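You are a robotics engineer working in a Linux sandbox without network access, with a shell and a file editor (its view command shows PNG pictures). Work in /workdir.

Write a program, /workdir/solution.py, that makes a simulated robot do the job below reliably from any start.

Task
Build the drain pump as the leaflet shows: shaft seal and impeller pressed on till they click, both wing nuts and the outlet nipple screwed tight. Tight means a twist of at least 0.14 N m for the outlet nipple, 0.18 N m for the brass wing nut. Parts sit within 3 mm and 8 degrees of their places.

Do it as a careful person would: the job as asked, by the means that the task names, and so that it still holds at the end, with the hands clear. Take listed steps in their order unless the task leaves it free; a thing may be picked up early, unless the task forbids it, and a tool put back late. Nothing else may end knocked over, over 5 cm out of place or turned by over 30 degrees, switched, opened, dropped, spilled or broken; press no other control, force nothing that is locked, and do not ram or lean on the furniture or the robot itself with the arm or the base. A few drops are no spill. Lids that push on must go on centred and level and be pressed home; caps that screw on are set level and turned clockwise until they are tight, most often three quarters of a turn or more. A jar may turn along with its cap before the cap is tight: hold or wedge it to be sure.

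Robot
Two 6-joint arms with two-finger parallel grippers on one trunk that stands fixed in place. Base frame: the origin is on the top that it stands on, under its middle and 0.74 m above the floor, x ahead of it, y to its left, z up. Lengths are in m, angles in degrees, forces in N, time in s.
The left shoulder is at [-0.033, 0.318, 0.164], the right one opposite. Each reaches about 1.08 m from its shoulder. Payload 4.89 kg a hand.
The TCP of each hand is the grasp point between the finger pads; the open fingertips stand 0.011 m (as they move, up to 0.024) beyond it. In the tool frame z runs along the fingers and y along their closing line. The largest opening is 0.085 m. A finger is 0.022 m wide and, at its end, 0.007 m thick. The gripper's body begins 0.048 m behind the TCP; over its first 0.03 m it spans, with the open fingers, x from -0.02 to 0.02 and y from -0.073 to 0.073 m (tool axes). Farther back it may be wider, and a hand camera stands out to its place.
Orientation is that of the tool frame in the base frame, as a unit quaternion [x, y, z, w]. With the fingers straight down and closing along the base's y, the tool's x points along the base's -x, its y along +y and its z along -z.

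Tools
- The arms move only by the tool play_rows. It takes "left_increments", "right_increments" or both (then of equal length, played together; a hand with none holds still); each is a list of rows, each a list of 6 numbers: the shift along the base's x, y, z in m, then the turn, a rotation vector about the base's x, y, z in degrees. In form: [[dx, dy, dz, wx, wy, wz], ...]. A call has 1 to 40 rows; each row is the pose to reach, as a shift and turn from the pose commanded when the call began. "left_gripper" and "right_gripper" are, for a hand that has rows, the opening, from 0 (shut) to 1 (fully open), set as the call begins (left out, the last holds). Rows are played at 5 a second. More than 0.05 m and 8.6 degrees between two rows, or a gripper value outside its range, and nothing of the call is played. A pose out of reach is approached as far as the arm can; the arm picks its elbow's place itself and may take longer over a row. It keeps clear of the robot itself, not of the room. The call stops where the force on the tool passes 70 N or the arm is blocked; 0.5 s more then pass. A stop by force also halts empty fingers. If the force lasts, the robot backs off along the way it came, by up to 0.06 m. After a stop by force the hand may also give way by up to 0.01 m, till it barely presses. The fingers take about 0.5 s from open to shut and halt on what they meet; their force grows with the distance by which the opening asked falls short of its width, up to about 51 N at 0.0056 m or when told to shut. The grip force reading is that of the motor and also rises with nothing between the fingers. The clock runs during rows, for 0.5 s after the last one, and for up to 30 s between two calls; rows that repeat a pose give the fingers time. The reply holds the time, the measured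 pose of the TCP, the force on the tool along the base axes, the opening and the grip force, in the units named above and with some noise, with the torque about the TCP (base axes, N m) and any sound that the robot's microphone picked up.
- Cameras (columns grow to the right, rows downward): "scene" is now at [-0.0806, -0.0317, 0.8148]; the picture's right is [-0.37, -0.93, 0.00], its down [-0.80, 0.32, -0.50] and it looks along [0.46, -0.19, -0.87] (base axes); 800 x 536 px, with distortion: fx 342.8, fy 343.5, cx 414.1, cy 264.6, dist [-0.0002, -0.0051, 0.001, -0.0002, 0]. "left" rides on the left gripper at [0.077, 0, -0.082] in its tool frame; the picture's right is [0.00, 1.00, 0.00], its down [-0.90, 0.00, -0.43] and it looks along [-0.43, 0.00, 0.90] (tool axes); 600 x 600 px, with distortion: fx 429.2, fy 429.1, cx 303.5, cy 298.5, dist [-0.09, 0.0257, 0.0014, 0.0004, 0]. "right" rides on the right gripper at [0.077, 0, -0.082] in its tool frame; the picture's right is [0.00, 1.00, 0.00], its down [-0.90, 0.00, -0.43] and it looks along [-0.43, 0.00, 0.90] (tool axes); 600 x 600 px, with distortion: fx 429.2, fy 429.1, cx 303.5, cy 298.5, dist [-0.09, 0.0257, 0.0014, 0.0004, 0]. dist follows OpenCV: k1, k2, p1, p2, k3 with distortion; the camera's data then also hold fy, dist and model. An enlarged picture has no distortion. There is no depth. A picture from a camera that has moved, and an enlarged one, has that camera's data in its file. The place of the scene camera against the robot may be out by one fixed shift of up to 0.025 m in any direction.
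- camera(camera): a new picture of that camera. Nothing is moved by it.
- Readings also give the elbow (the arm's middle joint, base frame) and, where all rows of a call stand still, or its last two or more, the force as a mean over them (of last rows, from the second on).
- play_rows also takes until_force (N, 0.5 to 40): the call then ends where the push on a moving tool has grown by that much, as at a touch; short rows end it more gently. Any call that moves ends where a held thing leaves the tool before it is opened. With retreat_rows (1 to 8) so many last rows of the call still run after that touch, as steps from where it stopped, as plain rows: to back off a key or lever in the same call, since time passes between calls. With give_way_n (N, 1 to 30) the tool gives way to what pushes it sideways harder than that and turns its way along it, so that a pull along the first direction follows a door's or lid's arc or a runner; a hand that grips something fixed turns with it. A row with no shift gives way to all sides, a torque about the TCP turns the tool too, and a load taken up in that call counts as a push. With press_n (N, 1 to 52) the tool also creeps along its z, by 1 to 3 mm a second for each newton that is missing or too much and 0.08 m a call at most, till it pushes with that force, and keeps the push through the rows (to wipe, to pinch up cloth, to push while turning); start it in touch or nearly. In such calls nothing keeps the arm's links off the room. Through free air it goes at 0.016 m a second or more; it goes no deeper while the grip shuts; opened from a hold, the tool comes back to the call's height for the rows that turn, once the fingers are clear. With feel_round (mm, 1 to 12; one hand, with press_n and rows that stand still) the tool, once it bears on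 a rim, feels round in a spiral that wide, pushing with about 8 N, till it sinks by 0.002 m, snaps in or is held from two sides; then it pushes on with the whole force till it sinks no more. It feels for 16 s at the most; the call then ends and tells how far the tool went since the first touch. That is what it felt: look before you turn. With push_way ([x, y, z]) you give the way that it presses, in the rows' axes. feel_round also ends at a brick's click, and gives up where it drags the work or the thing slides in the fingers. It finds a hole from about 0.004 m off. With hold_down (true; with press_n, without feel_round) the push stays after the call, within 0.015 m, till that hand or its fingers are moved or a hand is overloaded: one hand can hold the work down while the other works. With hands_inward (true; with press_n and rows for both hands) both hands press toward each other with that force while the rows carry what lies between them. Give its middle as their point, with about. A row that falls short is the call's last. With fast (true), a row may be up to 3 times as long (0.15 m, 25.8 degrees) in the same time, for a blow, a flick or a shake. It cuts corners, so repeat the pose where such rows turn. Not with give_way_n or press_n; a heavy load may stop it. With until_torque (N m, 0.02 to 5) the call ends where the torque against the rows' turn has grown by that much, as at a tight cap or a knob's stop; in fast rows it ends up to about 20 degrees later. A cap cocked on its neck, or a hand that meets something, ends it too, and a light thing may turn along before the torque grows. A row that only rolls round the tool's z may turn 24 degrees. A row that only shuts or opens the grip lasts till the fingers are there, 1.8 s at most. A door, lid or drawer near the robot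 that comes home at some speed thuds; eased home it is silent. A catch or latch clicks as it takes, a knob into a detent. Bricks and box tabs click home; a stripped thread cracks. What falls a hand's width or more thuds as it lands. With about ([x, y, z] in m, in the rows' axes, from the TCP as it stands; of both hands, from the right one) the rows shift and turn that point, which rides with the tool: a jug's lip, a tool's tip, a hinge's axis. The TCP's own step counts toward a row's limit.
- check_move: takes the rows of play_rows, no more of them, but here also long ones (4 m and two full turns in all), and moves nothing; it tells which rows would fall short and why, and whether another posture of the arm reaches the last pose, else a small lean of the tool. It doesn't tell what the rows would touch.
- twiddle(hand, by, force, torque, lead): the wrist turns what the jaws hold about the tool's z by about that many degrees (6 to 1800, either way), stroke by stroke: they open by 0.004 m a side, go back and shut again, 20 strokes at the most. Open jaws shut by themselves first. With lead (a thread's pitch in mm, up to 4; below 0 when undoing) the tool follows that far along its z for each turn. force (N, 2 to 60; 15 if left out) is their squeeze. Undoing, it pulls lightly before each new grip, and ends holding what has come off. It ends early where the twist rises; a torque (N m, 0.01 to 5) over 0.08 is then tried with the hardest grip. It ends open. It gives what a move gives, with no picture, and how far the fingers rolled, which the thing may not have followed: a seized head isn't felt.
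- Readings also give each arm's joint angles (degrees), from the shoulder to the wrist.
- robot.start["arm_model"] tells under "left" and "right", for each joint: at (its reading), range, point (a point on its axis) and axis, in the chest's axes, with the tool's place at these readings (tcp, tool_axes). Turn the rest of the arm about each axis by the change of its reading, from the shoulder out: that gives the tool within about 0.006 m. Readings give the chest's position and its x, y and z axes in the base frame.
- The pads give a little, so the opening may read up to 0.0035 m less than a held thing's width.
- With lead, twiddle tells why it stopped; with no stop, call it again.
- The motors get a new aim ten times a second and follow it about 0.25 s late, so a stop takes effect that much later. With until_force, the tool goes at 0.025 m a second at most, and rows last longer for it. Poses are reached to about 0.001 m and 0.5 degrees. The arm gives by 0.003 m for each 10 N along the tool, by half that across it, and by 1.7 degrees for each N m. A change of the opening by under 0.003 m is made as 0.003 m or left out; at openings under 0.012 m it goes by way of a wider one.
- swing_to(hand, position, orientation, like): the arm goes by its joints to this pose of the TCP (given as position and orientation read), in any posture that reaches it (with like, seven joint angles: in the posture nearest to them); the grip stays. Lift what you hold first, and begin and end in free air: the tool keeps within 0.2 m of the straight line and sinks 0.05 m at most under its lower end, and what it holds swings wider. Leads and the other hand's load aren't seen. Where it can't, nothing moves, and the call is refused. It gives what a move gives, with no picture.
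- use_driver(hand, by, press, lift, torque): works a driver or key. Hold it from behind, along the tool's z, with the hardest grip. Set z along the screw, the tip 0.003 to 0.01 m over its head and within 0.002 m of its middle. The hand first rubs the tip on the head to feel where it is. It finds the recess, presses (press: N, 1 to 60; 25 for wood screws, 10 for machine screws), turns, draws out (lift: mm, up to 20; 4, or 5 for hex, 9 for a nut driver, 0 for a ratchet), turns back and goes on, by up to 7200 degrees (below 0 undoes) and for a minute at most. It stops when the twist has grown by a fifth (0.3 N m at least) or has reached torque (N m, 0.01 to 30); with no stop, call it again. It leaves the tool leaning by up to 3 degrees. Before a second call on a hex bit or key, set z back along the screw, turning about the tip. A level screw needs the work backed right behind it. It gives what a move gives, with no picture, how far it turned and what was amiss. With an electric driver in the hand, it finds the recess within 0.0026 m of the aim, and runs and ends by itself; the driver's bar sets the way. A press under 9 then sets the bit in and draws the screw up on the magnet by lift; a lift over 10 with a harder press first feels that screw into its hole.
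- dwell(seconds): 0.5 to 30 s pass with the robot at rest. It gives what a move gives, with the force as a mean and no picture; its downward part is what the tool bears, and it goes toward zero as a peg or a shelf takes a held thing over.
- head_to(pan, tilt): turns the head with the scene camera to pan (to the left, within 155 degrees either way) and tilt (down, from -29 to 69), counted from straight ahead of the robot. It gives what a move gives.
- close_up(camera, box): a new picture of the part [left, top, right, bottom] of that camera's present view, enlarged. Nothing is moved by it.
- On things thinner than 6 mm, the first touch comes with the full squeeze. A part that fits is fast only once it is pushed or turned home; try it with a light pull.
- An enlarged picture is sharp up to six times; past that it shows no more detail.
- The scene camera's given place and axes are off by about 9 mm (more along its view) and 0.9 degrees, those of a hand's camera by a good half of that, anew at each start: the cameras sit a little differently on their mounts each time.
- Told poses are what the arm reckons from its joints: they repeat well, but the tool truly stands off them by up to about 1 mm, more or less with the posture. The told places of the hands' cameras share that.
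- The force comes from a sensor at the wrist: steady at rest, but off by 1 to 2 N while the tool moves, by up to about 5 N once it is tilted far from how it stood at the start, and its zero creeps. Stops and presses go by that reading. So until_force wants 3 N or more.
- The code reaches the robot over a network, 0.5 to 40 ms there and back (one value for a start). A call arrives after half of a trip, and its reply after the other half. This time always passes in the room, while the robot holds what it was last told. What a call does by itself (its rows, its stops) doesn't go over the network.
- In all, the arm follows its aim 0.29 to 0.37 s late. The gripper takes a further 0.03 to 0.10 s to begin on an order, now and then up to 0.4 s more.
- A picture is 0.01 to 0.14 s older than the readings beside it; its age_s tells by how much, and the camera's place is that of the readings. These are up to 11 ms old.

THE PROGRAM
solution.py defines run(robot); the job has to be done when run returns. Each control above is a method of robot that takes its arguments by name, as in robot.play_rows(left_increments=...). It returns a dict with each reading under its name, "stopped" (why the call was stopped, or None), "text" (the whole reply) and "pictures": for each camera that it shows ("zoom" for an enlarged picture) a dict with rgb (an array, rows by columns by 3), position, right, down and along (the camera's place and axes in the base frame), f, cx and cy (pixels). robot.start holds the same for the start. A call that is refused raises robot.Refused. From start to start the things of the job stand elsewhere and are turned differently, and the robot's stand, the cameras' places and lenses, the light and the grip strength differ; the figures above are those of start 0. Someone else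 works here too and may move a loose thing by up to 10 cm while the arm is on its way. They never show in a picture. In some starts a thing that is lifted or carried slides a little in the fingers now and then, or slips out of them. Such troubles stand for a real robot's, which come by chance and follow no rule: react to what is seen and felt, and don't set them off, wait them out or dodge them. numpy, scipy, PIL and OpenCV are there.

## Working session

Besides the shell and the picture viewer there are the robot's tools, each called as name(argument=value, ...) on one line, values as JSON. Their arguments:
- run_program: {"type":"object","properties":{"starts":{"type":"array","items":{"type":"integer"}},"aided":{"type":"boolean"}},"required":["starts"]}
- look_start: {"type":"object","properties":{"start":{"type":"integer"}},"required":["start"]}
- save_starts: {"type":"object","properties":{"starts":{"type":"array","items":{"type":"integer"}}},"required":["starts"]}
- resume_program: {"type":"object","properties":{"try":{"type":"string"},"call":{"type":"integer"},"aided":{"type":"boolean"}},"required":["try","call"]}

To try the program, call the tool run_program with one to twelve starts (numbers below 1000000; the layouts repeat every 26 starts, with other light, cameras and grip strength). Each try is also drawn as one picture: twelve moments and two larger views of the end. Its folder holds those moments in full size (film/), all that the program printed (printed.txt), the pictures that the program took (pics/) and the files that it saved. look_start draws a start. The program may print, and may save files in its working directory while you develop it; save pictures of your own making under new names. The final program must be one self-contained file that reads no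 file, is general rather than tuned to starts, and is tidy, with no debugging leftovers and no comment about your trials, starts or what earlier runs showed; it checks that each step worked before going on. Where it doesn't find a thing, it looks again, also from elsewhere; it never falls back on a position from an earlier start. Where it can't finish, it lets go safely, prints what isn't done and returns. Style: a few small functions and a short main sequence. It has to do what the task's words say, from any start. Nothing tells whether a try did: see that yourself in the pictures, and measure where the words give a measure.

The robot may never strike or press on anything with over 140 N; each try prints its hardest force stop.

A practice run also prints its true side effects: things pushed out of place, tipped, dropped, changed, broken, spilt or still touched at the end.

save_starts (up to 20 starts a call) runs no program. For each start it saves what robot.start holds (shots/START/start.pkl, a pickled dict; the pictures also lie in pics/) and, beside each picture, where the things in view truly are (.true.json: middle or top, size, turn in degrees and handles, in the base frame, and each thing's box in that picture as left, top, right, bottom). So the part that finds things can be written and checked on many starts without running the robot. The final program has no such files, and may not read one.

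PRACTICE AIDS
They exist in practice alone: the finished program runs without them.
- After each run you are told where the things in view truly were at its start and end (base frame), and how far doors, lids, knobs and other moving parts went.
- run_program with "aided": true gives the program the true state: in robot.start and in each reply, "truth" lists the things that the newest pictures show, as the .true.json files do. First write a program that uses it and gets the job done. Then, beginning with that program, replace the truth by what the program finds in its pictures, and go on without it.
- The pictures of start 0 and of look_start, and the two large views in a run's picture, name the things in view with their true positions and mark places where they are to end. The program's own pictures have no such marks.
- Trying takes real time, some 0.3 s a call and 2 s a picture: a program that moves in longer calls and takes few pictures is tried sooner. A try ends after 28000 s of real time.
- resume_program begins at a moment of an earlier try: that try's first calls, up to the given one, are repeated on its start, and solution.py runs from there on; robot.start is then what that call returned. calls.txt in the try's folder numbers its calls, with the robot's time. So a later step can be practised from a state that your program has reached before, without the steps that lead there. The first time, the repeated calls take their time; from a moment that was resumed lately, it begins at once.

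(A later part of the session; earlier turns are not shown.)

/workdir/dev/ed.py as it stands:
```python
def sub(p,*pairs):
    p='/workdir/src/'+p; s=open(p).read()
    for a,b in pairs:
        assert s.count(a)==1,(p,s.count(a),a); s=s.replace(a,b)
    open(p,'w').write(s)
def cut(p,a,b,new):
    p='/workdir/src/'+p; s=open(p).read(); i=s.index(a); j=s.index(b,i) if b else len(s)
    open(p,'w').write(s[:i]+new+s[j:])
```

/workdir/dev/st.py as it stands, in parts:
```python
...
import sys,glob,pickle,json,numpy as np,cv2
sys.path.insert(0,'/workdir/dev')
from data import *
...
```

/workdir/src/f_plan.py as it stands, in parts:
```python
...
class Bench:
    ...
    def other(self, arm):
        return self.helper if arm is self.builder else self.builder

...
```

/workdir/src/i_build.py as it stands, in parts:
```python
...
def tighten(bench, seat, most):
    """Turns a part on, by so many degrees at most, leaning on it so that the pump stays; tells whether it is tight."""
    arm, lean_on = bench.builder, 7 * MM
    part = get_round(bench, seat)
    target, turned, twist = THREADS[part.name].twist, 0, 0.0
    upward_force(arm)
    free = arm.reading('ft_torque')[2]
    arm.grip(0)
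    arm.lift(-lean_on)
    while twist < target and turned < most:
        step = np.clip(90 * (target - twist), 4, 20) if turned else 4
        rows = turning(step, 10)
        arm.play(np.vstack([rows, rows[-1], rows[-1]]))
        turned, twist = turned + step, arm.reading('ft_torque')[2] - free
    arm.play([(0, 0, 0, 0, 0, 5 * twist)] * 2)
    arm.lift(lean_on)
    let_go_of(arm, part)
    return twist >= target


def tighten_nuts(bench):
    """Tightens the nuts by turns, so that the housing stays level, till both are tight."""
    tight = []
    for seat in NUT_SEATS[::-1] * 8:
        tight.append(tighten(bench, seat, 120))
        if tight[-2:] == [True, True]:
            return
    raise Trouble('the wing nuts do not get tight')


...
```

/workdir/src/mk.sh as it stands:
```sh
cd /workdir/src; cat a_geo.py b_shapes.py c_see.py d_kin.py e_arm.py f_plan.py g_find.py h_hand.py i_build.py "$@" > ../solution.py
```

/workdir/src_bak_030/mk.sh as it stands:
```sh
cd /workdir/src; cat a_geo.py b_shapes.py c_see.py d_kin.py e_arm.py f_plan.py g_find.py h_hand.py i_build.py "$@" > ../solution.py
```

```bash
cd /workdir && sed -n '/^STEP 8/,/^STEP 9/p' runs/034_start28/log.txt | cut -c1-210 | head -24; echo; grep -B6 -A8 "TROUBLE" runs/034_start29/log.txt | cut -c1-230; cat runs/034_start28/printed.txt | tail -20 | cut -c1-400
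```

```text
STEP 8 put the housing on call 196 t=307 cpu=47
   track housing True (519.1 -459.8 0.0 | -7.7 lean 0.0) share 0.88 o041_housing
   track housing True (519.2 -459.9 0.0 | -7.7 lean 0.0) share 0.90 o042_housing
  r:reach_rou #203 t=316 (519.2 -460.5 62.5 | -157.9 lean 0.4) w=46.4 g=0 F=[ 0.4  0.2 -0.1] T=[-0.05  0.05  0.01]  
  r:reach_rou #204 t=317 (519.0 -460.1 59.8 | -157.9 lean 0.4) w=46.4 g=0 F=[-0.1 -0.4  0.2] T=[ 0.03 -0.02  0.02]  
  r:take    #206 t=320 (518.7 -461.0 110.5 | -157.9 lean 0.4) w=0.0 g=30 F=[-0.2 -0.2  0.5] T=[-0.01 -0.03 -0.01] stopped in row 7 (right hand): the held thing left the tool; the commanded pose is now the measu
TROUBLE the housing slipped from the fingers ['lay_housing', 'fetch', 'take', 'check_hold']
  r:free_hand #207 t=322 (518.5 -461.7 200.0 | -157.9 lean 0.4) w=0.0 g=30 F=[ 0.1  0.1 -0.3] T=[-0.03  0.01  0.01]  
  r:release #209 t=326 (518.8 -461.7 250.4 | -157.9 lean 0.4) w=46.0 g=0 F=[ 0.  -0.2 -0.1] T=[0.01 0.   0.  ]  
  l:free_hand #210 t=327 (-147.4 163.4 420.0 | 74.9 lean 0.2) w=85.1 g=0 F=[-0.6 -0.7  0.1] T=[ 0.13 -0.09  0.01]  
   seen motor (311.6 -340.9 0.0 | -43.7 lean 0.0) doubt 0.012 score 0.86
   seen housing (551.4 -443.0 0.0 | -4.3 lean 0.0) doubt 0.012 score 0.82
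   seen nut (324.0 -479.5 0.0 | 155.2 lean 0.0) doubt 0.012 score 0.79
   seen nut (568.2 -634.5 0.0 | 0.5 lean 0.0) doubt 0.012 score 0.71
   track housing True (550.4 -442.6 0.0 | -4.3 lean 0.0) share 0.88 o043_housing
   track housing True (550.4 -442.4 0.0 | -4.3 lean 0.0) share 0.88 o044_housing
  r:reach_rou #218 t=340 (550.9 -442.6 62.9 | -154.2 lean 0.3) w=46.0 g=0 F=[0.1 0.2 0.5] T=[-0.06  0.    0.02]  
  r:reach_rou #219 t=341 (550.9 -442.7 59.8 | -154.2 lean 0.3) w=46.0 g=0 F=[-0.1 -0.4  0.2] T=[ 0.04 -0.03  0.01]  
  r:take    #221 t=344 (550.7 -443.1 110.3 | -154.3 lean 0.2) w=30.0 g=38 F=[ 0.4 -0.6 -1. ] T=[0.08 0.04 0.  ]  
   holds housing True (549.9 -443.3 51.2 | -4.3 lean 0.0) share 0.71 o045_held hold (0.8 0.2 59.1 | -150.0 lean 0.2)
   holds housing True (311.7 -342.3 126.4 | -44.0 lean 0.0) share 0.79 o046_held hold (0.7 0.0 59.1 | -149.8 lean 0.5)
   track motor True (311.3 -341.5 0.0 | -43.7 lean 0.0) share 0.86 o047_pump
  r:line_up #228 t=350 (311.9 -341.3 177.6 | 166.2 lean 0.5) w=30.0 g=38 F=[-0.3  0.9 -0.7] T=[-0.12 -0.07  0.01]  
   holds housing True (311.3 -341.0 118.6 | -44.0 lean 0.0) share 0.82 o048_held hold (0.6 0.2 59.0 | -149.8 lean 0.5)

  r:reach_rou #34 t=70 (255.9 -524.6 91.7 | -168.2 lean 0.1) w=68.0 g=0 F=[-0.1  0.1  0.4] T=[-0.01 -0.02  0.03]  
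  r:reach_rou #35 t=71 (255.8 -524.6 88.6 | -168.2 lean 0.1) w=68.0 g=0 F=[0.3 0.2 0.6] T=[-0.02  0.05  0.03]  
  r:take    #37 t=74 (255.7 -524.6 138.8 | -168.2 lean 0.2) w=46.8 g=51 F=[ 0.   0.2 -9.8] T=[-0.04  0.01  0.01]  
   holds motor True (256.3 -524.9 50.9 | -167.9 lean 0.0) share 0.83 o005_held hold (0.5 -0.4 87.9 | -0.2 lean 0.2)
  r:follow  #43 t=93 (169.7 179.5 116.5 | -168.2 lean 0.5) w=0.0 g=42 F=[-0.7 -0.2  2.7] T=[ 0.01 -0.04  0.01] stopped in row 19 (right hand): the held thing left the tool; the commanded pose is now the measured 
  r:follow  #45 t=95 (169.1 180.6 141.3 | -168.2 lean 0.3) w=0.0 g=42 F=[ 0.1 -0.1 -0.7] T=[0.01 0.01 0.  ] stopped in row 2 (right hand): the held thing left the tool; the commanded pose is now the measured  
TROUBLE the right arm was held up on its way ['stand_motor', 'make_handy', 'relocate', 'set_down', 'go', 'travel', 'follow']
  r:free_hand #46 t=97 (168.9 180.6 200.2 | -168.2 lean 0.3) w=0.0 g=42 F=[-0.2  0.  -0.6] T=[ 0.   -0.03  0.01]  
  r:release #48 t=100 (169.7 180.5 250.4 | -168.2 lean 0.3) w=68.9 g=0 F=[-0.3  0.1 -0.8] T=[-0.02 -0.04  0.  ]  
  l:free_hand #49 t=101 (-206.0 225.8 420.7 | 60.3 lean 0.1) w=85.1 g=0 F=[ 0.   0.2 -0.4] T=[-0.02 -0.01 -0.02]  
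   seen motor (166.1 177.9 0.0 | -173.0 lean 0.0) doubt 0.012 score 0.69
  r:attempt #52 t=107 (142.7 80.5 304.4 | -105.3 lean 0.2) w=85.1 g=0 F=[ 0.2  0.7 -0.5] T=[-0.08  0.06  0.01]  
STEP 3 put the seal on call 52 t=107 cpu=28
   track impeller True (252.2 -272.0 0.0 | 23.4 lean 0.0) share 0.96 o006_impeller
   track nut True (363.8 -333.1 0.0 | 167.6 lean 0.0) share 0.78 o007_nut
END t=1048 pics=165 cpu=79 ['8:the housing slipped from the fingers']
```

```bash
cd /workdir && sed -n '/^STEP 13/,/^STEP 14/p' runs/034_start28/log.txt | grep "tighten\|let_go" | cut -c1-170 | awk '{print $1,$2,$7,$8,$9,$11,$12,$13,$14,$15,$16,$17,$18,$19,$20}' | tail -42; echo;  sed -n '/^STEP 17/,$p' runs/034_start28/log.txt | cut -c1-150 | tail -14
```

```text
r:tighten #431 | -75.5 lean w=3.2 g=34 F=[-5.5 2.3 20.3] T=[-0.01 0.07 0.03]  
r:tighten #432 | -95.3 lean w=3.2 g=34 F=[-5.5 1.6 20.5] T=[0.12 0.03 0.02]  
r:tighten #433 | -115.5 lean w=3.2 g=33 F=[-5.3 1.9 20.3] T=[0.06 0.04 0.05]  
r:tighten #434 | -134.4 lean w=3.2 g=34 F=[-8.2 2.5 21.6] T=[0.07 0.04 0.02]  
r:tighten #435 | -154.3 lean w=3.2 g=33 F=[-8.6 2.8 21.4] T=[0.01 0.01 0.05]  
r:tighten #436 | -173.1 lean w=3.2 g=34 F=[-8.4 2. 21.4] T=[0.12 0. 0.04]  
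r:tighten #437 | -173.1 lean w=3.2 g=34 F=[-8.8 1.9 21.6] T=[ 0.12 -0.04 0.04] 
r:tighten #438 | -173.1 lean w=3.2 g=34 F=[-3.9 0.8 1.8] T=[ 0.1 -0.16 0.03] 
r:let_go_of #440 | -173.1 lean w=38.0 g=0 F=[-0.1 -0.1 0.7] T=[ 0.01 -0.02 -0.02] 
r:tighten #450 | -36.9 lean w=3.2 g=33 F=[-5.5 0.9 20.6] T=[ 0.01 0.17 -0.03] 
r:tighten #451 | -40.7 lean w=3.2 g=33 F=[-5.8 0.8 20.8] T=[0. 0.16 0.01]  
r:tighten #452 | -60.8 lean w=3.2 g=34 F=[-5.9 1.3 20.4] T=[-0.06 0.14 0.03]  
r:tighten #453 | -80.5 lean w=3.2 g=33 F=[-5.7 0.8 21.1] T=[0.02 0.23 0.03]  
r:tighten #454 | -100.4 lean w=3.2 g=34 F=[-8.9 2.1 21.2] T=[-0.02 0.19 0.01]  
r:tighten #455 | -120.1 lean w=3.2 g=33 F=[-9.8 1.5 21.3] T=[0.1 0.14 0.05]  
r:tighten #456 | -138.4 lean w=3.2 g=33 F=[-8.3 1.5 18.8] T=[0.07 0.18 0.02]  
r:tighten #457 | -158.4 lean w=3.2 g=33 F=[-8.8 3.5 18.2] T=[0. 0.25 0. ] 
r:tighten #458 | -158.4 lean w=3.2 g=33 F=[-8.4 3.1 18.1] T=[0.01 0.22 0. ] 
r:tighten #459 | -158.4 lean w=3.2 g=34 F=[-3.1 2.8 0.2] T=[ 0.05 -0.03 -0.02] 
r:let_go_of #461 | -158.4 lean w=38.0 g=0 F=[ 1. -0.3 0.2] T=[ 0.03 0.13 -0.01]
r:tighten #471 | -173.2 lean w=3.2 g=34 F=[-5.5 1.1 23.6] T=[0.04 0.12 0.05]  
r:tighten #472 | -177.0 lean w=3.2 g=33 F=[-5.8 2.1 23.6] T=[-0.07 0.09 0.03]  
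r:tighten #473 | 163.1 lean w=3.2 g=33 F=[-5.8 1.4 23.3] T=[-0.05 0.06 0.02]  
r:tighten #474 | 143.2 lean w=3.2 g=33 F=[-4.9 0.8 21. ] T=[0.04 0.1 0.03] 
r:tighten #475 | 123.1 lean w=3.2 g=34 F=[-4.9 1.3 20.8] T=[-0.02 0.09 0.13]  
r:tighten #476 | 109.0 lean w=3.2 g=33 F=[-4.1 1.2 20.4] T=[0.05 0.18 0.23]  
r:tighten #477 | 103.8 lean w=3.6 g=33 F=[-4.8 0.9 20.8] T=[-0.05 0.03 0.31]  
r:tighten #478 | 104.3 lean w=3.2 g=33 F=[-5.1 1. 20.6] T=[0.03 0.04 0.07]  
r:tighten #479 | 104.4 lean w=3.2 g=34 F=[ 0.5 -0.4 0.9] T=[-0.23 -0.1 0.03] 
r:let_go_of #481 | 104.3 lean w=38.0 g=0 F=[ 0.2 -0.7 0.7] T=[ 0.1 0.03 -0.01]
r:tighten #491 | -158.6 lean w=3.2 g=33 F=[-7.5 0. 21.6] T=[0.09 0.04 0.01]  
r:tighten #492 | -162.5 lean w=3.2 g=34 F=[-5.3 0.4 19.4] T=[-0.02 0.2 0.07]  
r:tighten #493 | -178.5 lean w=3.2 g=34 F=[-7.7 0.5 23. ] T=[0. 0.01 0.13] 
r:tighten #494 | 170.9 lean w=3.2 g=33 F=[-5.4 0.4 20.2] T=[-0.03 0.19 0.16]  
r:tighten #495 | 162.5 lean w=3.2 g=33 F=[-6.9 1.1 19.9] T=[-0.16 0.01 0.21]  
r:tighten #496 | 158.7 lean w=3.2 g=34 F=[-4. -0.3 17. ] T=[0.11 0.22 0.17] 
r:tighten #497 | 151.5 lean w=3.2 g=34 F=[-5.2 -0.1 16.8] T=[ 0.01 -0.05 0.24] 
r:tighten #498 | 147.4 lean w=3.6 g=34 F=[-4.7 0.3 17.3] T=[-0.1 0.1 0.24]  
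r:tighten #499 | 143.6 lean w=3.6 g=33 F=[-5.1 -0.4 17.5] T=[0.08 0.15 0.31]  
r:tighten #500 | 144.5 lean w=3.2 g=34 F=[-4.8 0. 18.3] T=[ 0.19 0.37 -0.04] 
r:tighten #501 | 144.6 lean w=3.2 g=33 F=[-1. 0.5 0.5] T=[-0.1 -0.14 -0.02]  
r:let_go_of #503 | 144.6 lean w=38.0 g=0 F=[0.5 0.1 0. ] T=[-0.04 0.04 -0.03] 

  r:tighten #656 t=1030 (270.6 -386.2 135.5 | -120.7 lean 0.3) w=33.6 g=37 F=[-5.9  1.7 20.5] T=[0.12 0.05 0.04]  
  r:tighten #657 t=1032 (271.1 -386.4 135.3 | -139.5 lean 0.3) w=33.6 g=37 F=[-5.9  1.7 20.8] T=[0.08 0.04 0.02]  
  r:tighten #658 t=1033 (270.9 -386.4 135.1 | -159.1 lean 0.2) w=33.6 g=37 F=[-2.2 -0.5 19.8] T=[0.17 0.06 0.16]  
  r:tighten #659 t=1034 (270.9 -386.4 135.0 | -167.3 lean 0.4) w=33.6 g=38 F=[-2.3 -0.6 19.6] T=[0.17 0.03 0.24]  
  r:tighten #660 t=1036 (271.0 -386.4 134.9 | -171.3 lean 0.1) w=33.6 g=38 F=[-1.5  0.4 20.2] T=[0.07 0.15 0.26]  
  r:tighten #661 t=1037 (270.9 -386.4 134.8 | -170.8 lean 0.4) w=33.6 g=37 F=[-1.9  0.8 20.1] T=[ 0.07  0.04 -0.23]  
  r:tighten #662 t=1038 (270.9 -386.4 134.9 | -170.7 lean 0.4) w=33.6 g=38 F=[ 3.7 -1.2  1.5] T=[-0.02 -0.08 -0.23]  
  r:let_go_of #664 t=1040 (270.1 -386.1 180.7 | -170.2 lean 0.2) w=44.5 g=0 F=[-0.1 -0.4  0.5] T=[ 0.04 -0.02 -0.03]  
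  r:free_hand #665 t=1042 (270.0 -386.1 199.6 | -170.2 lean 0.1) w=44.5 g=0 F=[-0.5 -0.3  0.8] T=[ 0.01 -0.1  -0.01]  
  l:free_hand #666 t=1043 (-147.4 163.4 420.0 | 74.9 lean 0.2) w=85.1 g=0 F=[-0.7 -0.4  0.2] T=[ 0.1  -0.08  0.01]  
  r:free_hand #667 t=1044 (270.1 -386.0 200.3 | -170.2 lean 0.1) w=44.5 g=0 F=[-0.3 -0.4  0.9] T=[ 0.04 -0.07 -0.02]  
  l:free_hand #668 t=1045 (-147.4 163.4 420.0 | 74.9 lean 0.2) w=85.1 g=0 F=[-0.6 -0.5  0.1] T=[ 0.1  -0.06  0.01]  
  r:withdraw #669 t=1047 (270.7 -386.3 300.1 | -170.2 lean 0.1) w=44.5 g=0 F=[-0.1 -0.3  0.2] T=[ 0.02 -0.04 -0.02]  
  l:withdraw #670 t=1048 (-147.4 163.4 420.0 | 74.9 lean 0.2) w=85.1 g=0 F=[-0.3 -0.4  0. ] T=[ 0.09 -0.03  0.02]  
```

View /workdir/runs/034_start28/film.png

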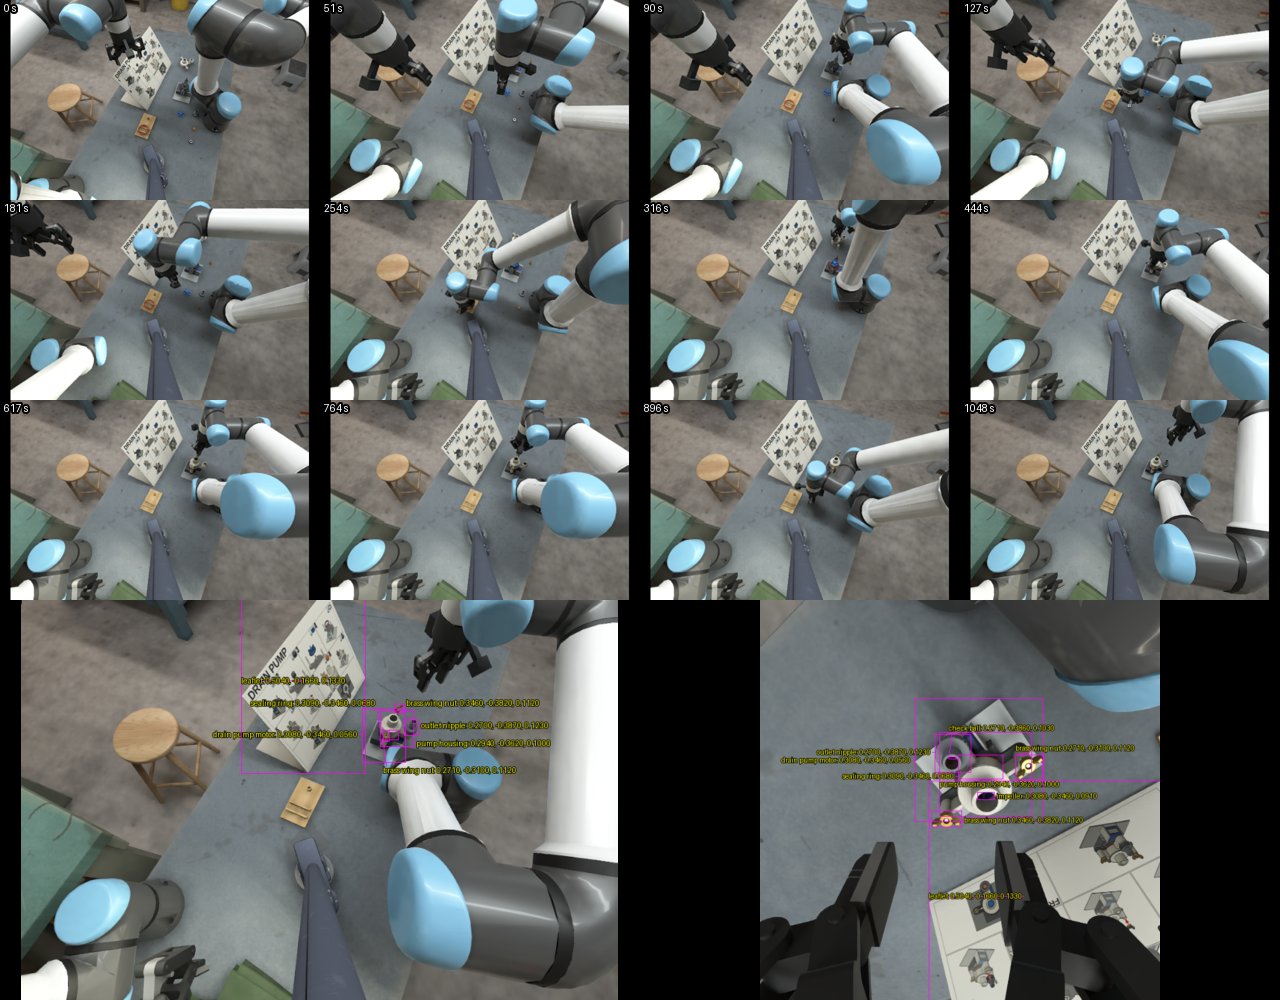

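```bash
cd /workdir && python3 - <<'EOF'
import sys; sys.path.insert(0,'/workdir/dev')
from ed import *
sub('i_build.py',("5 * twist","2 * twist"),
("till both are tight.\"\"\"","till each is tight after the other.\"\"\""),
("tight[-2:] == [True, True]","tight[-3:] == [True] * 3"))
EOF
sh src/mk.sh x_dbg.py y.py
```

```text
(no output)
```

run_program(starts=[39,40,41,42,43,44,45,46,47,48,49,50])

```text
start 39: the program ran to its end; ended at 986 s after 634 calls; force stops 0; side effects: none; picture: runs/035_start39/film.png
truly, at the start (base frame, m): drain pump motor middle [0.225, -0.172, 0.056], turned -34.0 degrees; sealing ring middle [0.06, 0.137, 0.022], turned -69.0 degrees; pump housing middle [0.587, -0.354, 0.029], turned -31.0 degrees; check ball middle [0.136, -0.292, 0.008], turned 30.0 degrees; shaft seal middle [0.089, -0.142, 0.006], turned -89.0 degrees; impeller middle [0.162, -0.043, 0.007], turned 38.0 degrees; brass wing nut middle [0.106, -0.249, 0.009], turned -111.0 degrees; brass wing nut middle [0.433, -0.399, 0.009], turned -98.0 degrees; leaflet middle [0.408, -0.031, 0.133], turned -48.0 degrees
truly, at the end (base frame, m): drain pump motor middle [0.222, -0.175, 0.056], turned -38.0 degrees; sealing ring middle [0.223, -0.175, 0.068], turned -8.0 degrees; pump housing middle [0.21, -0.192, 0.1], turned -38.0 degrees; check ball middle [0.189, -0.219, 0.103], turned 46.0 degrees; impeller middle [0.222, -0.175, 0.091], turned 23.0 degrees; brass wing nut middle [0.263, -0.207, 0.112], turned -36.0 degrees; brass wing nut middle [0.181, -0.143, 0.112], turned 172.0 degrees; outlet nipple middle [0.189, -0.22, 0.123], turned -102.0 degrees; leaflet middle [0.408, -0.031, 0.133], turned -48.0 degrees; small parts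 board middle [0.072, 0.109, 0.01], turned -69.0 degrees
END t=986 pics=156 cpu=48 ['9:the right arm was held up on its way']

start 40: the program ran to its end; ended at 893 s after 593 calls; force stops 0; side effects: none; picture: runs/035_start40/film.png
truly, at the start (base frame, m): drain pump motor middle [0.379, -0.487, 0.056], turned -21.0 degrees; sealing ring middle [0.087, -0.075, 0.022], turned -63.0 degrees; pump housing middle [0.706, -0.511, 0.029], turned 172.0 degrees; check ball middle [0.131, -0.274, 0.008], turned -134.0 degrees; shaft seal middle [0.23, -0.141, 0.006], turned 83.0 degrees; impeller middle [0.278, -0.351, 0.007], turned 1.0 degrees; brass wing nut middle [0.336, -0.316, 0.009], turned 177.0 degrees; brass wing nut middle [0.433, -0.71, 0.009], turned 122.0 degrees; outlet nipple middle [0.544, -0.532, 0.02], turned 144.0 degrees; leaflet middle [0.491, -0.151, 0.133], turned -44.0 degrees
truly, at the end (base frame, m): drain pump motor middle [0.379, -0.488, 0.056], turned -23.0 degrees; sealing ring middle [0.378, -0.488, 0.068], turned 63.0 degrees; pump housing middle [0.371, -0.508, 0.1], turned -22.0 degrees; impeller middle [0.379, -0.488, 0.091], turned -23.0 degrees; brass wing nut middle [0.331, -0.468, 0.112], turned -54.0 degrees; brass wing nut middle [0.427, -0.508, 0.112], turned -90.0 degrees; outlet nipple middle [0.357, -0.54, 0.123], turned 170.0 degrees; leaflet middle [0.491, -0.151, 0.133], turned -44.0 degrees
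END t=893 pics=144 cpu=41

start 41: the program ran to its end; ended at 296 s after 98 calls; force stops 0; side effects: pump motor is still touched; picture: runs/035_start41/film.png
truly, at the start (base frame, m): drain pump motor middle [0.296, -0.278, 0.056], turned -157.0 degrees; sealing ring middle [0.124, -0.061, 0.022], turned -46.0 degrees; pump housing middle [0.562, -0.549, 0.029], turned -21.0 degrees; check ball middle [0.082, -0.127, 0.008], turned 126.0 degrees; shaft seal middle [0.133, -0.313, 0.006], turned -120.0 degrees; impeller middle [0.276, 0.086, 0.007], turned -99.0 degrees; brass wing nut middle [0.44, -0.483, 0.009], turned 111.0 degrees; brass wing nut middle [0.522, -0.716, 0.009], turned -147.0 degrees; outlet nipple middle [0.201, -0.399, 0.02], turned 138.0 degrees; leaflet middle [0.465, -0.145, 0.133], turned -43.0 degrees; small parts board middle [0.145, -0.083, 0.01], turned -46.0 degrees
truly, at the end (base frame, m): drain pump motor middle [0.318, -0.269, 0.21], turned -157.0 degrees; sealing ring middle [0.124, -0.061, 0.022], turned -46.0 degrees; pump housing middle [0.562, -0.549, 0.029], turned -21.0 degrees; check ball middle [0.082, -0.127, 0.008], turned 126.0 degrees; shaft seal middle [0.133, -0.313, 0.006], turned -120.0 degrees; impeller middle [0.276, 0.086, 0.007], turned -99.0 degrees; brass wing nut middle [0.44, -0.483, 0.009], turned 111.0 degrees; outlet nipple middle [0.201, -0.399, 0.02], turned 138.0 degrees; leaflet middle [0.465, -0.145, 0.133], turned -43.0 degrees; small parts board middle [0.145, -0.083, 0.01], turned -46.0 degrees
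Gave up: the right arm has no free way. Not done: stand the motor ready; put the seal on; press the seal home; put the impeller on; press the impeller home; lay the ring round the boss; put the housin END t=296 pics=30 cpu=152 ['2:the left arm was held up on its way', '2:the right arm has no free way']

start 42: the program ran to its end; ended at 843 s after 550 calls; force stops 1, the hardest at 70 N; side effects: none; picture: runs/035_start42/film.png
truly, at the start (base frame, m): drain pump motor middle [0.379, -0.539, 0.056], turned 49.0 degrees; sealing ring middle [0.133, -0.097, 0.022], turned -20.0 degrees; pump housing middle [0.579, -0.574, 0.029], turned 159.0 degrees; check ball middle [0.268, -0.226, 0.008], turned 101.0 degrees; shaft seal middle [0.282, -0.384, 0.006], turned 59.0 degrees; impeller middle [0.056, -0.296, 0.007], turned -48.0 degrees; brass wing nut middle [0.275, -0.283, 0.009], turned -99.0 degrees; brass wing nut middle [0.379, -0.328, 0.009], turned -25.0 degrees; outlet nipple middle [0.668, -0.425, 0.02], turned 2.0 degrees; leaflet middle [0.517, -0.148, 0.133], turned -40.0 degrees; small parts board middle [0.162, -0.107, 0.01], turned -20.0 degrees
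truly, at the end (base frame, m): drain pump motor middle [0.379, -0.541, 0.056], turned 48.0 degrees; pump housing middle [0.394, -0.555, 0.1], turned 48.0 degrees; check ball middle [0.419, -0.578, 0.103], turned -37.0 degrees; impeller middle [0.379, -0.541, 0.091], turned -82.0 degrees; brass wing nut middle [0.414, -0.502, 0.112], turned 97.0 degrees; brass wing nut middle [0.344, -0.579, 0.112], turned 101.0 degrees; outlet nipple middle [0.668, -0.425, 0.02], turned 2.0 degrees
Gave up: neither hand can move the nipple. Not done: start the nipple; run the nipple down; tighten the nipple. END t=843 pics=139 cpu=59 ['8:the fingers missed the housing', '8:the housing was not where it had been seen', '15:neither hand can move the nipple', '15:neither hand can move the nipple', '15:neither hand can move the nipple', '15:neither hand can move the nipple', '15:neither hand can move the nipple', '15:neither hand can move the nipple', '15:neither hand can move the nipple', '15:neither hand can move the nipple']

start 43: the program ran to its end; ended at 941 s after 433 calls; force stops 0; side effects: none; picture: runs/035_start43/film.png
truly, at the start (base frame, m): drain pump motor middle [0.256, -0.409, 0.056], turned 144.0 degrees; sealing ring middle [0.067, -0.097, 0.022], turned -16.0 degrees; pump housing middle [0.577, -0.475, 0.029], turned -116.0 degrees; check ball middle [0.306, -0.163, 0.008], turned 73.0 degrees; shaft seal middle [0.197, -0.169, 0.006], turned 173.0 degrees; impeller middle [0.193, -0.26, 0.007], turned -115.0 degrees; brass wing nut middle [0.442, -0.341, 0.009], turned 119.0 degrees; brass wing nut middle [0.377, -0.616, 0.009], turned 125.0 degrees; outlet nipple middle [0.656, -0.592, 0.02], turned -80.0 degrees; leaflet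 middle [0.467, -0.111, 0.133], turned -42.0 degrees
truly, at the end (base frame, m): drain pump motor middle [0.133, -0.164, 0.043], turned 27.0 degrees; sealing ring middle [0.069, -0.085, 0.022], turned -22.0 degrees; pump housing middle [0.577, -0.475, 0.029], turned -116.0 degrees; check ball middle [0.306, -0.163, 0.008], turned 73.0 degrees; shaft seal middle [0.197, -0.169, 0.006], turned 173.0 degrees; impeller middle [0.193, -0.26, 0.007], turned -115.0 degrees; brass wing nut middle [0.442, -0.341, 0.009], turned 119.0 degrees; brass wing nut middle [0.377, -0.616, 0.009], turned 125.0 degrees; outlet nipple middle [0.656, -0.592, 0.02], turned -80.0 degrees; leaflet middle [0.548, -0.027, 0.133], turned -69.0 degrees
Gave up: found no motor. Not done: stand the motor ready; put the seal on; press the seal home; put the impeller on; press the impeller home; lay the ring round the boss; put the housing on; start the END t=941 pics=185 cpu=201 ['2:the left arm was held up on its way', '2:found no motor', '2:found no motor', '2:found no motor', '2:found no motor', '2:found no motor', '2:found no motor', '2:found no motor']

start 44: the program ran to its end; ended at 575 s after 360 calls; force stops 0; side effects: none; picture: runs/035_start44/film.png
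truly, at the start (base frame, m): drain pump motor middle [0.227, -0.313, 0.056], turned -145.0 degrees; sealing ring middle [0.157, -0.088, 0.022], turned -58.0 degrees; pump housing middle [0.678, -0.451, 0.029], turned -97.0 degrees; check ball middle [0.412, -0.313, 0.008], turned -145.0 degrees; shaft seal middle [0.43, -0.363, 0.006], turned 5.0 degrees; impeller middle [0.086, -0.183, 0.007], turned 155.0 degrees; brass wing nut middle [0.491, -0.486, 0.009], turned 138.0 degrees; brass wing nut middle [0.336, -0.448, 0.009], turned 28.0 degrees; outlet nipple middle [0.575, -0.55, 0.02], turned -118.0 degrees; leaflet middle [0.508, -0.146, 0.133], turned -35.0 degrees; small parts board middle [0.173, -0.113, 0.01], turned -58.0 degrees
truly, at the end (base frame, m): drain pump motor middle [0.227, 0.118, 0.056], turned 38.0 degrees; pump housing middle [0.241, 0.101, 0.1], turned 38.0 degrees; check ball middle [0.412, -0.313, 0.008], turned -145.0 degrees; shaft seal middle [0.227, 0.118, 0.077], turned 115.0 degrees; brass wing nut middle [0.186, 0.086, 0.113], turned -49.0 degrees; brass wing nut middle [0.297, -0.437, 0.008], turned 86.0 degrees; outlet nipple middle [0.575, -0.55, 0.02], turned -118.0 degrees; leaflet middle [0.508, -0.146, 0.133], turned -35.0 degrees
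Gave up: the nut was not where it had been seen. Not done: start the second wing nut; run the second wing nut down; tighten the wing nuts; put the ball in; start the nipple; run the nipple down; tight END t=575 pics=110 cpu=63 ['9:the right arm was held up on its way', '11:the nut was not where it had been seen', '11:the nut was not where it had been seen', '11:the nut was not where it had been seen', '11:the nut was not where it had been seen', '11:the nut was not where it had been seen', '11:the nut was not where it had been seen', '11:the nut was not where it had been seen', '11:the nut was not where it had been seen']

start 45: the program ran to its end; ended at 492 s after 310 calls; force stops 0; side effects: none; picture: runs/035_start45/film.png
truly, at the start (base frame, m): drain pump motor middle [0.213, -0.339, 0.056], turned -106.0 degrees; sealing ring middle [0.134, -0.058, 0.022], turned -9.0 degrees; pump housing middle [0.664, -0.525, 0.029], turned 134.0 degrees; check ball middle [0.26, -0.444, 0.008], turned -28.0 degrees; shaft seal middle [0.209, -0.183, 0.006], turned 35.0 degrees; impeller middle [0.085, -0.233, 0.007], turned -134.0 degrees; brass wing nut middle [0.481, -0.411, 0.009], turned -123.0 degrees; brass wing nut middle [0.319, -0.397, 0.009], turned 27.0 degrees; outlet nipple middle [0.604, -0.609, 0.02], turned 172.0 degrees; leaflet middle [0.519, -0.159, 0.133], turned -41.0 degrees; small parts board middle [0.164, -0.063, 0.01], turned -9.0 degrees
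truly, at the end (base frame, m): drain pump motor middle [0.321, -0.27, 0.056], turned -151.0 degrees; pump housing middle [0.311, -0.251, 0.1], turned -152.0 degrees; check ball middle [0.26, -0.444, 0.008], turned -28.0 degrees; impeller middle [0.321, -0.27, 0.091], turned 89.0 degrees; brass wing nut middle [0.367, -0.245, 0.113], turned -78.0 degrees; brass wing nut middle [0.398, -0.274, 0.014], turned -96.0 degrees; outlet nipple middle [0.604, -0.609, 0.02], turned 172.0 degrees; leaflet middle [0.519, -0.159, 0.133], turned -41.0 degrees; small parts board middle [0.164, -0.063, 0.01], turned -9.0 degrees
Gave up: neither hand can move the nut. Not done: start the second wing nut; run the second wing nut down; tighten the wing nuts; put the ball in; start the nipple; run the nipple down; tighten the ni END t=492 pics=93 cpu=50 ['11:the right arm was held up on its way', '11:neither hand can move the nut', '11:neither hand can move the nut', '11:neither hand can move the nut', '11:neither hand can move the nut', '11:neither hand can move the nut', '11:neither hand can move the nut', '11:neither hand can move the nut']

start 46: the program ran to its end; ended at 974 s after 644 calls; force stops 0; side effects: none; picture: runs/035_start46/film.png
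truly, at the start (base frame, m): drain pump motor middle [0.322, -0.326, 0.056], turned 59.0 degrees; sealing ring middle [0.16, -0.08, 0.022], turned -42.0 degrees; pump housing middle [0.509, -0.395, 0.029], turned 68.0 degrees; check ball middle [0.148, 0.012, 0.008], turned 35.0 degrees; shaft seal middle [0.241, -0.189, 0.006], turned -92.0 degrees; impeller middle [0.178, -0.211, 0.007], turned 135.0 degrees; brass wing nut middle [0.693, -0.561, 0.009], turned 30.0 degrees; outlet nipple middle [0.356, -0.642, 0.02], turned 35.0 degrees; leaflet middle [0.499, -0.108, 0.133], turned -45.0 degrees; small parts board middle [0.183, -0.1, 0.01], turned -42.0 degrees
truly, at the end (base frame, m): drain pump motor middle [0.323, -0.329, 0.056], turned 59.0 degrees; sealing ring middle [0.323, -0.329, 0.068], turned -40.0 degrees; pump housing middle [0.341, -0.34, 0.1], turned 59.0 degrees; impeller middle [0.323, -0.329, 0.091], turned -11.0 degrees; brass wing nut middle [0.296, -0.373, 0.112], turned 150.0 degrees; brass wing nut middle [0.35, -0.285, 0.112], turned -57.0 degrees; outlet nipple middle [0.371, -0.358, 0.123], turned -18.0 degrees; leaflet middle [0.499, -0.108, 0.133], turned -45.0 degrees; small parts board middle [0.183, -0.1, 0.01], turned -42.0 degrees
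END t=974 pics=160 cpu=56 ['3:the fingers missed the seal', '3:the seal was not where it had been seen']

start 47: the program ran to its end; ended at 1022 s after 660 calls; force stops 0; side effects: none; picture: runs/035_start47/film.png
truly, at the start (base frame, m): drain pump motor middle [0.246, -0.392, 0.056], turned -81.0 degrees; sealing ring middle [0.147, -0.089, 0.022], turned -53.0 degrees; pump housing middle [0.711, -0.428, 0.029], turned -61.0 degrees; check ball middle [0.242, -0.058, 0.008], turned -29.0 degrees; shaft seal middle [0.239, -0.225, 0.006], turned -57.0 degrees; brass wing nut middle [0.536, -0.451, 0.009], turned -119.0 degrees; brass wing nut middle [0.395, -0.434, 0.009], turned -20.0 degrees; outlet nipple middle [0.288, -0.587, 0.02], turned -122.0 degrees; leaflet middle [0.516, -0.146, 0.133], turned -41.0 degrees; small parts board middle [0.165, -0.113, 0.01], turned -53.0 degrees
truly, at the end (base frame, m): drain pump motor middle [0.349, -0.299, 0.056], turned -127.0 degrees; sealing ring middle [0.349, -0.298, 0.068], turned -46.0 degrees; pump housing middle [0.332, -0.286, 0.1], turned -127.0 degrees; impeller middle [0.349, -0.299, 0.091], turned -27.0 degrees; brass wing nut middle [0.318, -0.34, 0.112], turned 104.0 degrees; brass wing nut middle [0.38, -0.257, 0.112], turned 162.0 degrees; outlet nipple middle [0.304, -0.266, 0.123], turned 2.0 degrees; leaflet middle [0.516, -0.146, 0.133], turned -41.0 degrees; small parts board middle [0.165, -0.113, 0.01], turned -53.0 degrees
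END t=1022 pics=165 cpu=65 ['3:the seal slipped from the fingers', '9:the nut slipped from the fingers']

start 48: the program ran to its end; ended at 988 s after 620 calls; force stops 0; side effects: none; picture: runs/035_start48/film.png
truly, at the start (base frame, m): drain pump motor middle [0.319, -0.353, 0.056], turned -163.0 degrees; sealing ring middle [0.163, -0.086, 0.022], turned -60.0 degrees; pump housing middle [0.62, -0.543, 0.029], turned 1.0 degrees; check ball middle [0.289, -0.204, 0.008], turned -163.0 degrees; shaft seal middle [0.049, -0.163, 0.006], turned -27.0 degrees; impeller middle [0.127, -0.226, 0.007], turned -80.0 degrees; brass wing nut middle [0.474, -0.733, 0.009], turned 33.0 degrees; brass wing nut middle [0.661, -0.669, 0.009], turned -141.0 degrees; outlet nipple middle [0.47, -0.487, 0.02], turned 79.0 degrees; leaflet middle [0.508, -0.168, 0.133], turned -43.0 degrees
truly, at the end (base frame, m): drain pump motor middle [0.318, -0.356, 0.056], turned -164.0 degrees; sealing ring middle [0.318, -0.356, 0.068], turned -81.0 degrees; pump housing middle [0.312, -0.336, 0.1], turned -164.0 degrees; check ball middle [0.302, -0.302, 0.103], turned 147.0 degrees; impeller middle [0.318, -0.356, 0.091], turned -74.0 degrees; brass wing nut middle [0.368, -0.342, 0.112], turned -31.0 degrees; brass wing nut middle [0.268, -0.37, 0.112], turned 102.0 degrees; outlet nipple middle [0.303, -0.303, 0.123], turned 131.0 degrees; leaflet middle [0.508, -0.168, 0.133], turned -43.0 degrees; small parts board middle [0.178, -0.112, 0.01], turned -60.0 degrees
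END t=988 pics=152 cpu=54 ['3:the right arm was held up on its way']

start 49: the program ran to its end; ended at 1000 s after 626 calls; force stops 0; side effects: none; picture: runs/035_start49/film.png
truly, at the start (base frame, m): drain pump motor middle [0.353, -0.291, 0.056], turned 106.0 degrees; sealing ring middle [0.171, -0.136, 0.022], turned -35.0 degrees; pump housing middle [0.452, -0.499, 0.029], turned -48.0 degrees; check ball middle [0.235, -0.133, 0.017], turned 40.0 degrees; shaft seal middle [0.268, -0.37, 0.006], turned -142.0 degrees; impeller middle [0.188, -0.333, 0.007], turned 39.0 degrees; brass wing nut middle [0.525, -0.704, 0.009], turned 150.0 degrees; brass wing nut middle [0.597, -0.642, 0.009], turned 30.0 degrees; outlet nipple middle [0.452, -0.644, 0.02], turned -49.0 degrees; leaflet middle [0.503, -0.102, 0.133], turned -42.0 degrees; small parts board middle [0.195, -0.154, 0.01], turned -35.0 degrees
truly, at the end (base frame, m): drain pump motor middle [0.355, -0.292, 0.056], turned 106.0 degrees; sealing ring middle [0.355, -0.293, 0.068], turned 15.0 degrees; pump housing middle [0.375, -0.287, 0.1], turned 106.0 degrees; check ball middle [0.408, -0.277, 0.103], turned 23.0 degrees; impeller middle [0.355, -0.292, 0.091], turned -134.0 degrees; brass wing nut middle [0.341, -0.242, 0.112], turned 136.0 degrees; brass wing nut middle [0.369, -0.342, 0.112], turned -48.0 degrees; outlet nipple middle [0.408, -0.278, 0.123], turned 73.0 degrees; leaflet middle [0.504, -0.101, 0.133], turned -43.0 degrees; small parts board middle [0.195, -0.154, 0.01], turned -35.0 degrees
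END t=1000 pics=160 cpu=61 ['14:the ball was not where it had been seen', '15:the nipple was not under the hand', '15:the nipple was not where it had been seen']

start 50: the program ran to its end; ended at 920 s after 614 calls; force stops 0; side effects: none; picture: runs/035_start50/film.png
truly, at the start (base frame, m): drain pump motor middle [0.341, -0.311, 0.056], turned 165.0 degrees; sealing ring middle [0.121, -0.065, 0.022], turned -35.0 degrees; pump housing middle [0.629, -0.528, 0.029], turned -86.0 degrees; check ball middle [0.303, -0.152, 0.008], turned -139.0 degrees; shaft seal middle [0.136, -0.296, 0.006], turned -23.0 degrees; impeller middle [0.038, -0.126, 0.007], turned 142.0 degrees; brass wing nut middle [0.227, -0.245, 0.009], turned 18.0 degrees; brass wing nut middle [0.394, -0.688, 0.009], turned -85.0 degrees; outlet nipple middle [0.445, -0.475, 0.02], turned 129.0 degrees; leaflet middle [0.5, -0.115, 0.133], turned -42.0 degrees
truly, at the end (base frame, m): drain pump motor middle [0.342, -0.308, 0.056], turned 163.0 degrees; pump housing middle [0.348, -0.288, 0.1], turned 164.0 degrees; check ball middle [0.357, -0.254, 0.103], turned 155.0 degrees; impeller middle [0.342, -0.308, 0.091], turned 73.0 degrees; brass wing nut middle [0.292, -0.293, 0.112], turned 119.0 degrees; brass wing nut middle [0.392, -0.323, 0.112], turned 145.0 degrees; outlet nipple middle [0.358, -0.255, 0.123], turned -88.0 degrees; leaflet middle [0.5, -0.115, 0.133], turned -42.0 degrees; small parts board middle [0.146, -0.083, 0.01], turned -35.0 degrees
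END t=920 pics=148 cpu=48 ['11:the nut was not under the hand', '11:the nut was not where it had been seen']
```

```bash
cd /workdir; for s in 41 43; do echo == $s; sed -n '/^STEP 2/,$p' runs/035_start$s/log.txt | cut -c1-260 | head -24; done
```

```text
== 41
STEP 2 stand the motor ready call 49 t=107 cpu=29
TROUBLE the left arm was held up on its way ['stand_motor', 'make_handy', 'relocate', 'calibrate', 'go', 'travel', 'follow']
  r:free_hand #55 t=117 (257.6 -683.9 420.8 | 102.6 lean 0.1) w=85.1 g=0 F=[-0.4  0.2  0.2] T=[-0.04 -0.09  0.03]  
  l:free_hand #56 t=118 (307.2 -242.2 199.7 | 75.3 lean 11.2) w=85.1 g=0 F=[-0.2  0.3  0. ] T=[-0.07 -0.02  0.01]  
   align motor 4 views (295.4 -278.3 0.0 | -156.9 lean 0.0) share 0.90 o001_cal mount [ 5.91 -0.03  3.5  -0.57 -0.35  0.11]
   track motor True (295.0 -277.7 0.0 | -156.8 lean 0.0) share 0.93 o002_motor
   track motor True (295.1 -277.7 0.0 | -156.8 lean 0.0) share 0.94 o003_pump
  l:reach_rou #76 t=154 (296.1 -277.5 92.9 | -156.7 lean 12.2) w=68.5 g=0 F=[0.4 0.8 1.3] T=[-0.14  0.01  0.04]  
  l:reach_rou #77 t=155 (294.7 -277.9 90.2 | -156.7 lean 12.2) w=68.5 g=0 F=[-0.2  0.3  0.4] T=[-0.06 -0.03  0.02]  
  l:take    #79 t=158 (305.3 -273.6 138.8 | -156.7 lean 12.2) w=46.7 g=39 F=[-0.1  0.2 -9.2] T=[-0.06 -0.04  0.  ]  
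   holds motor True (305.2 -273.0 49.5 | -157.0 lean 0.0) share 0.84 o004_held hold (0.2 0.5 89.3 | 0.2 lean 12.2)
TROUBLE the right arm has no free way ['stand_motor', 'make_handy', 'relocate', 'set_down', 'go', 'make_way', 'travel', 'route']
  r:free_hand #81 t=171 (111.8 -746.2 419.7 | 75.0 lean 0.2) w=85.1 g=0 F=[ 0.1 -0.1  0.1] T=[ 0.02 -0.01  0.04]  
  l:free_hand #82 t=173 (317.3 -268.4 200.2 | -156.7 lean 12.2) w=46.7 g=39 F=[-0.6  0.4 -9. ] T=[-0.1  -0.1   0.03]  
  r:free_hand #83 t=187 (111.8 -746.2 419.7 | 75.0 lean 0.2) w=85.1 g=0 F=[ 0.3 -0.1  0.2] T=[0.02 0.01 0.03]  
  l:free_hand #84 t=188 (317.3 -268.5 200.1 | -156.7 lean 12.2) w=46.7 g=39 F=[-0.4  0.1 -8.9] T=[-0.05 -0.09  0.01]  
  r:free_hand #85 t=202 (111.8 -746.2 419.7 | 75.0 lean 0.2) w=85.1 g=0 F=[ 0.3 -0.1 -0.1] T=[0.02 0.01 0.03]  
  l:free_hand #86 t=204 (317.3 -268.5 200.2 | -156.7 lean 12.2) w=46.7 g=40 F=[-0.5  0.4 -9.1] T=[-0.1  -0.1   0.03]  
  r:free_hand #87 t=219 (111.8 -746.2 419.7 | 75.0 lean 0.2) w=85.1 g=0 F=[ 0.5  0.1 -0.1] T=[-0.01  0.05  0.03]  
  l:free_hand #88 t=220 (317.3 -268.5 200.1 | -156.7 lean 12.2) w=46.7 g=40 F=[-0.8  0.2 -9.1] T=[-0.07 -0.13  0.02]  
  r:free_hand #89 t=234 (111.9 -746.2 419.7 | 75.0 lean 0.2) w=85.1 g=0 F=[ 0.3 -0.2  0.2] T=[0.04 0.02 0.03]  
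  l:free_hand #90 t=235 (317.3 -268.5 200.1 | -156.7 lean 12.2) w=46.7 g=40 F=[-0.4  0.2 -8.7] T=[-0.07 -0.09  0.02]  
  r:free_hand #91 t=250 (111.8 -746.2 419.7 | 75.0 lean 0.2) w=85.1 g=0 F=[0.2 0.  0.3] T=[0.   0.   0.03]  
  l:free_hand #92 t=250 (317.3 -268.5 200.1 | -156.7 lean 12.2) w=46.7 g=40 F=[-0.5  0.5 -9.1] T=[-0.1  -0.09  0.02]  
== 43
STEP 2 stand the motor ready call 18 t=35 cpu=16
   align motor 4 views (255.8 -408.6 0.0 | 144.4 lean 0.0) share 0.91 o001_cal mount [-4.79 -2.27  1.32 -0.42  0.46 -0.38]
   track motor True (255.6 -408.8 0.0 | 144.5 lean 0.0) share 0.94 o002_motor
   track motor True (255.7 -408.8 0.0 | 144.5 lean 0.0) share 0.91 o003_pump
  l:reach_rou #37 t=75 (255.8 -408.4 91.7 | 144.6 lean 0.5) w=68.4 g=0 F=[1.1 0.1 0.2] T=[-0.02  0.16 -0.01]  
  l:reach_rou #38 t=76 (256.0 -408.4 88.6 | 144.6 lean 0.5) w=68.4 g=0 F=[ 0.9 -0.1 -0.1] T=[ 0.01  0.11 -0.01]  
  l:take    #40 t=80 (255.5 -409.1 138.8 | 144.6 lean 0.4) w=46.8 g=38 F=[  0.7  -0.3 -10.3] T=[ 0.01  0.09 -0.02]  
   holds motor True (255.1 -409.1 50.3 | 144.4 lean 0.0) share 0.84 o004_held hold (-0.3 -0.2 88.5 | 0.2 lean 0.4)
  l:follow  #43 t=85 (278.5 -5.7 417.1 | 144.6 lean 0.3) w=0.0 g=31 F=[ 1.2 -0.1 -0.6] T=[0.01 0.14 0.  ] stopped in row 14 (left hand): the held thing left the tool; the commanded pose is now the measured  heard: thud
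TROUBLE the left arm was held up on its way ['stand_motor', 'make_handy', 'relocate', 'set_down', 'go', 'travel', 'follow']
  r:free_hand #46 t=89 (-147.7 -163.6 419.5 | -75.0 lean 0.5) w=85.1 g=0 F=[ 0.2  0.2 -0.3] T=[-0.01  0.01  0.02]  
  l:free_hand #47 t=90 (307.6 -117.5 400.4 | 144.5 lean 0.2) w=0.0 g=30 F=[ 0.8  0.5 -0.1] T=[-0.07  0.11 -0.01]  
  l:release #49 t=94 (308.2 -117.0 450.3 | 144.5 lean 0.2) w=68.4 g=0 F=[ 0.7 -0.4 -0.2] T=[ 0.03  0.09 -0.02]  
   seen board (134.8 -92.7 0.0 | -12.0 lean 0.0) doubt 0.012 score 0.65
   seen ring (69.5 -87.2 19.0 | -0.0 lean 0.0) doubt 0.012 score 0.89
   seen ball (307.7 -164.4 0.0 | 0.0 lean 0.0) doubt 0.012 score 0.84
   seen ball (305.8 -160.3 0.0 | -0.0 lean 0.0) doubt 0.012 score 0.66
   seen seal (198.3 -170.4 0.0 | -0.0 lean 0.0) doubt 0.012 score 0.74
   seen board (136.0 -93.5 0.0 | -17.6 lean 0.0) doubt 0.012 score 0.65
   seen impeller (193.8 -260.8 0.0 | 5.4 lean 0.0) doubt 0.012 score 0.72
   seen ring (68.8 -87.1 19.0 | 0.0 lean 0.0) doubt 0.012 score 0.81
   seen ball (307.0 -163.7 0.0 | -0.0 lean 0.0) doubt 0.012 score 0.89
   seen seal (198.0 -169.8 0.0 | 0.0 lean 0.0) doubt 0.012 score 0.75
   seen board (134.5 -92.8 0.0 | -9.6 lean 0.0) doubt 0.012 score 0.64
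```

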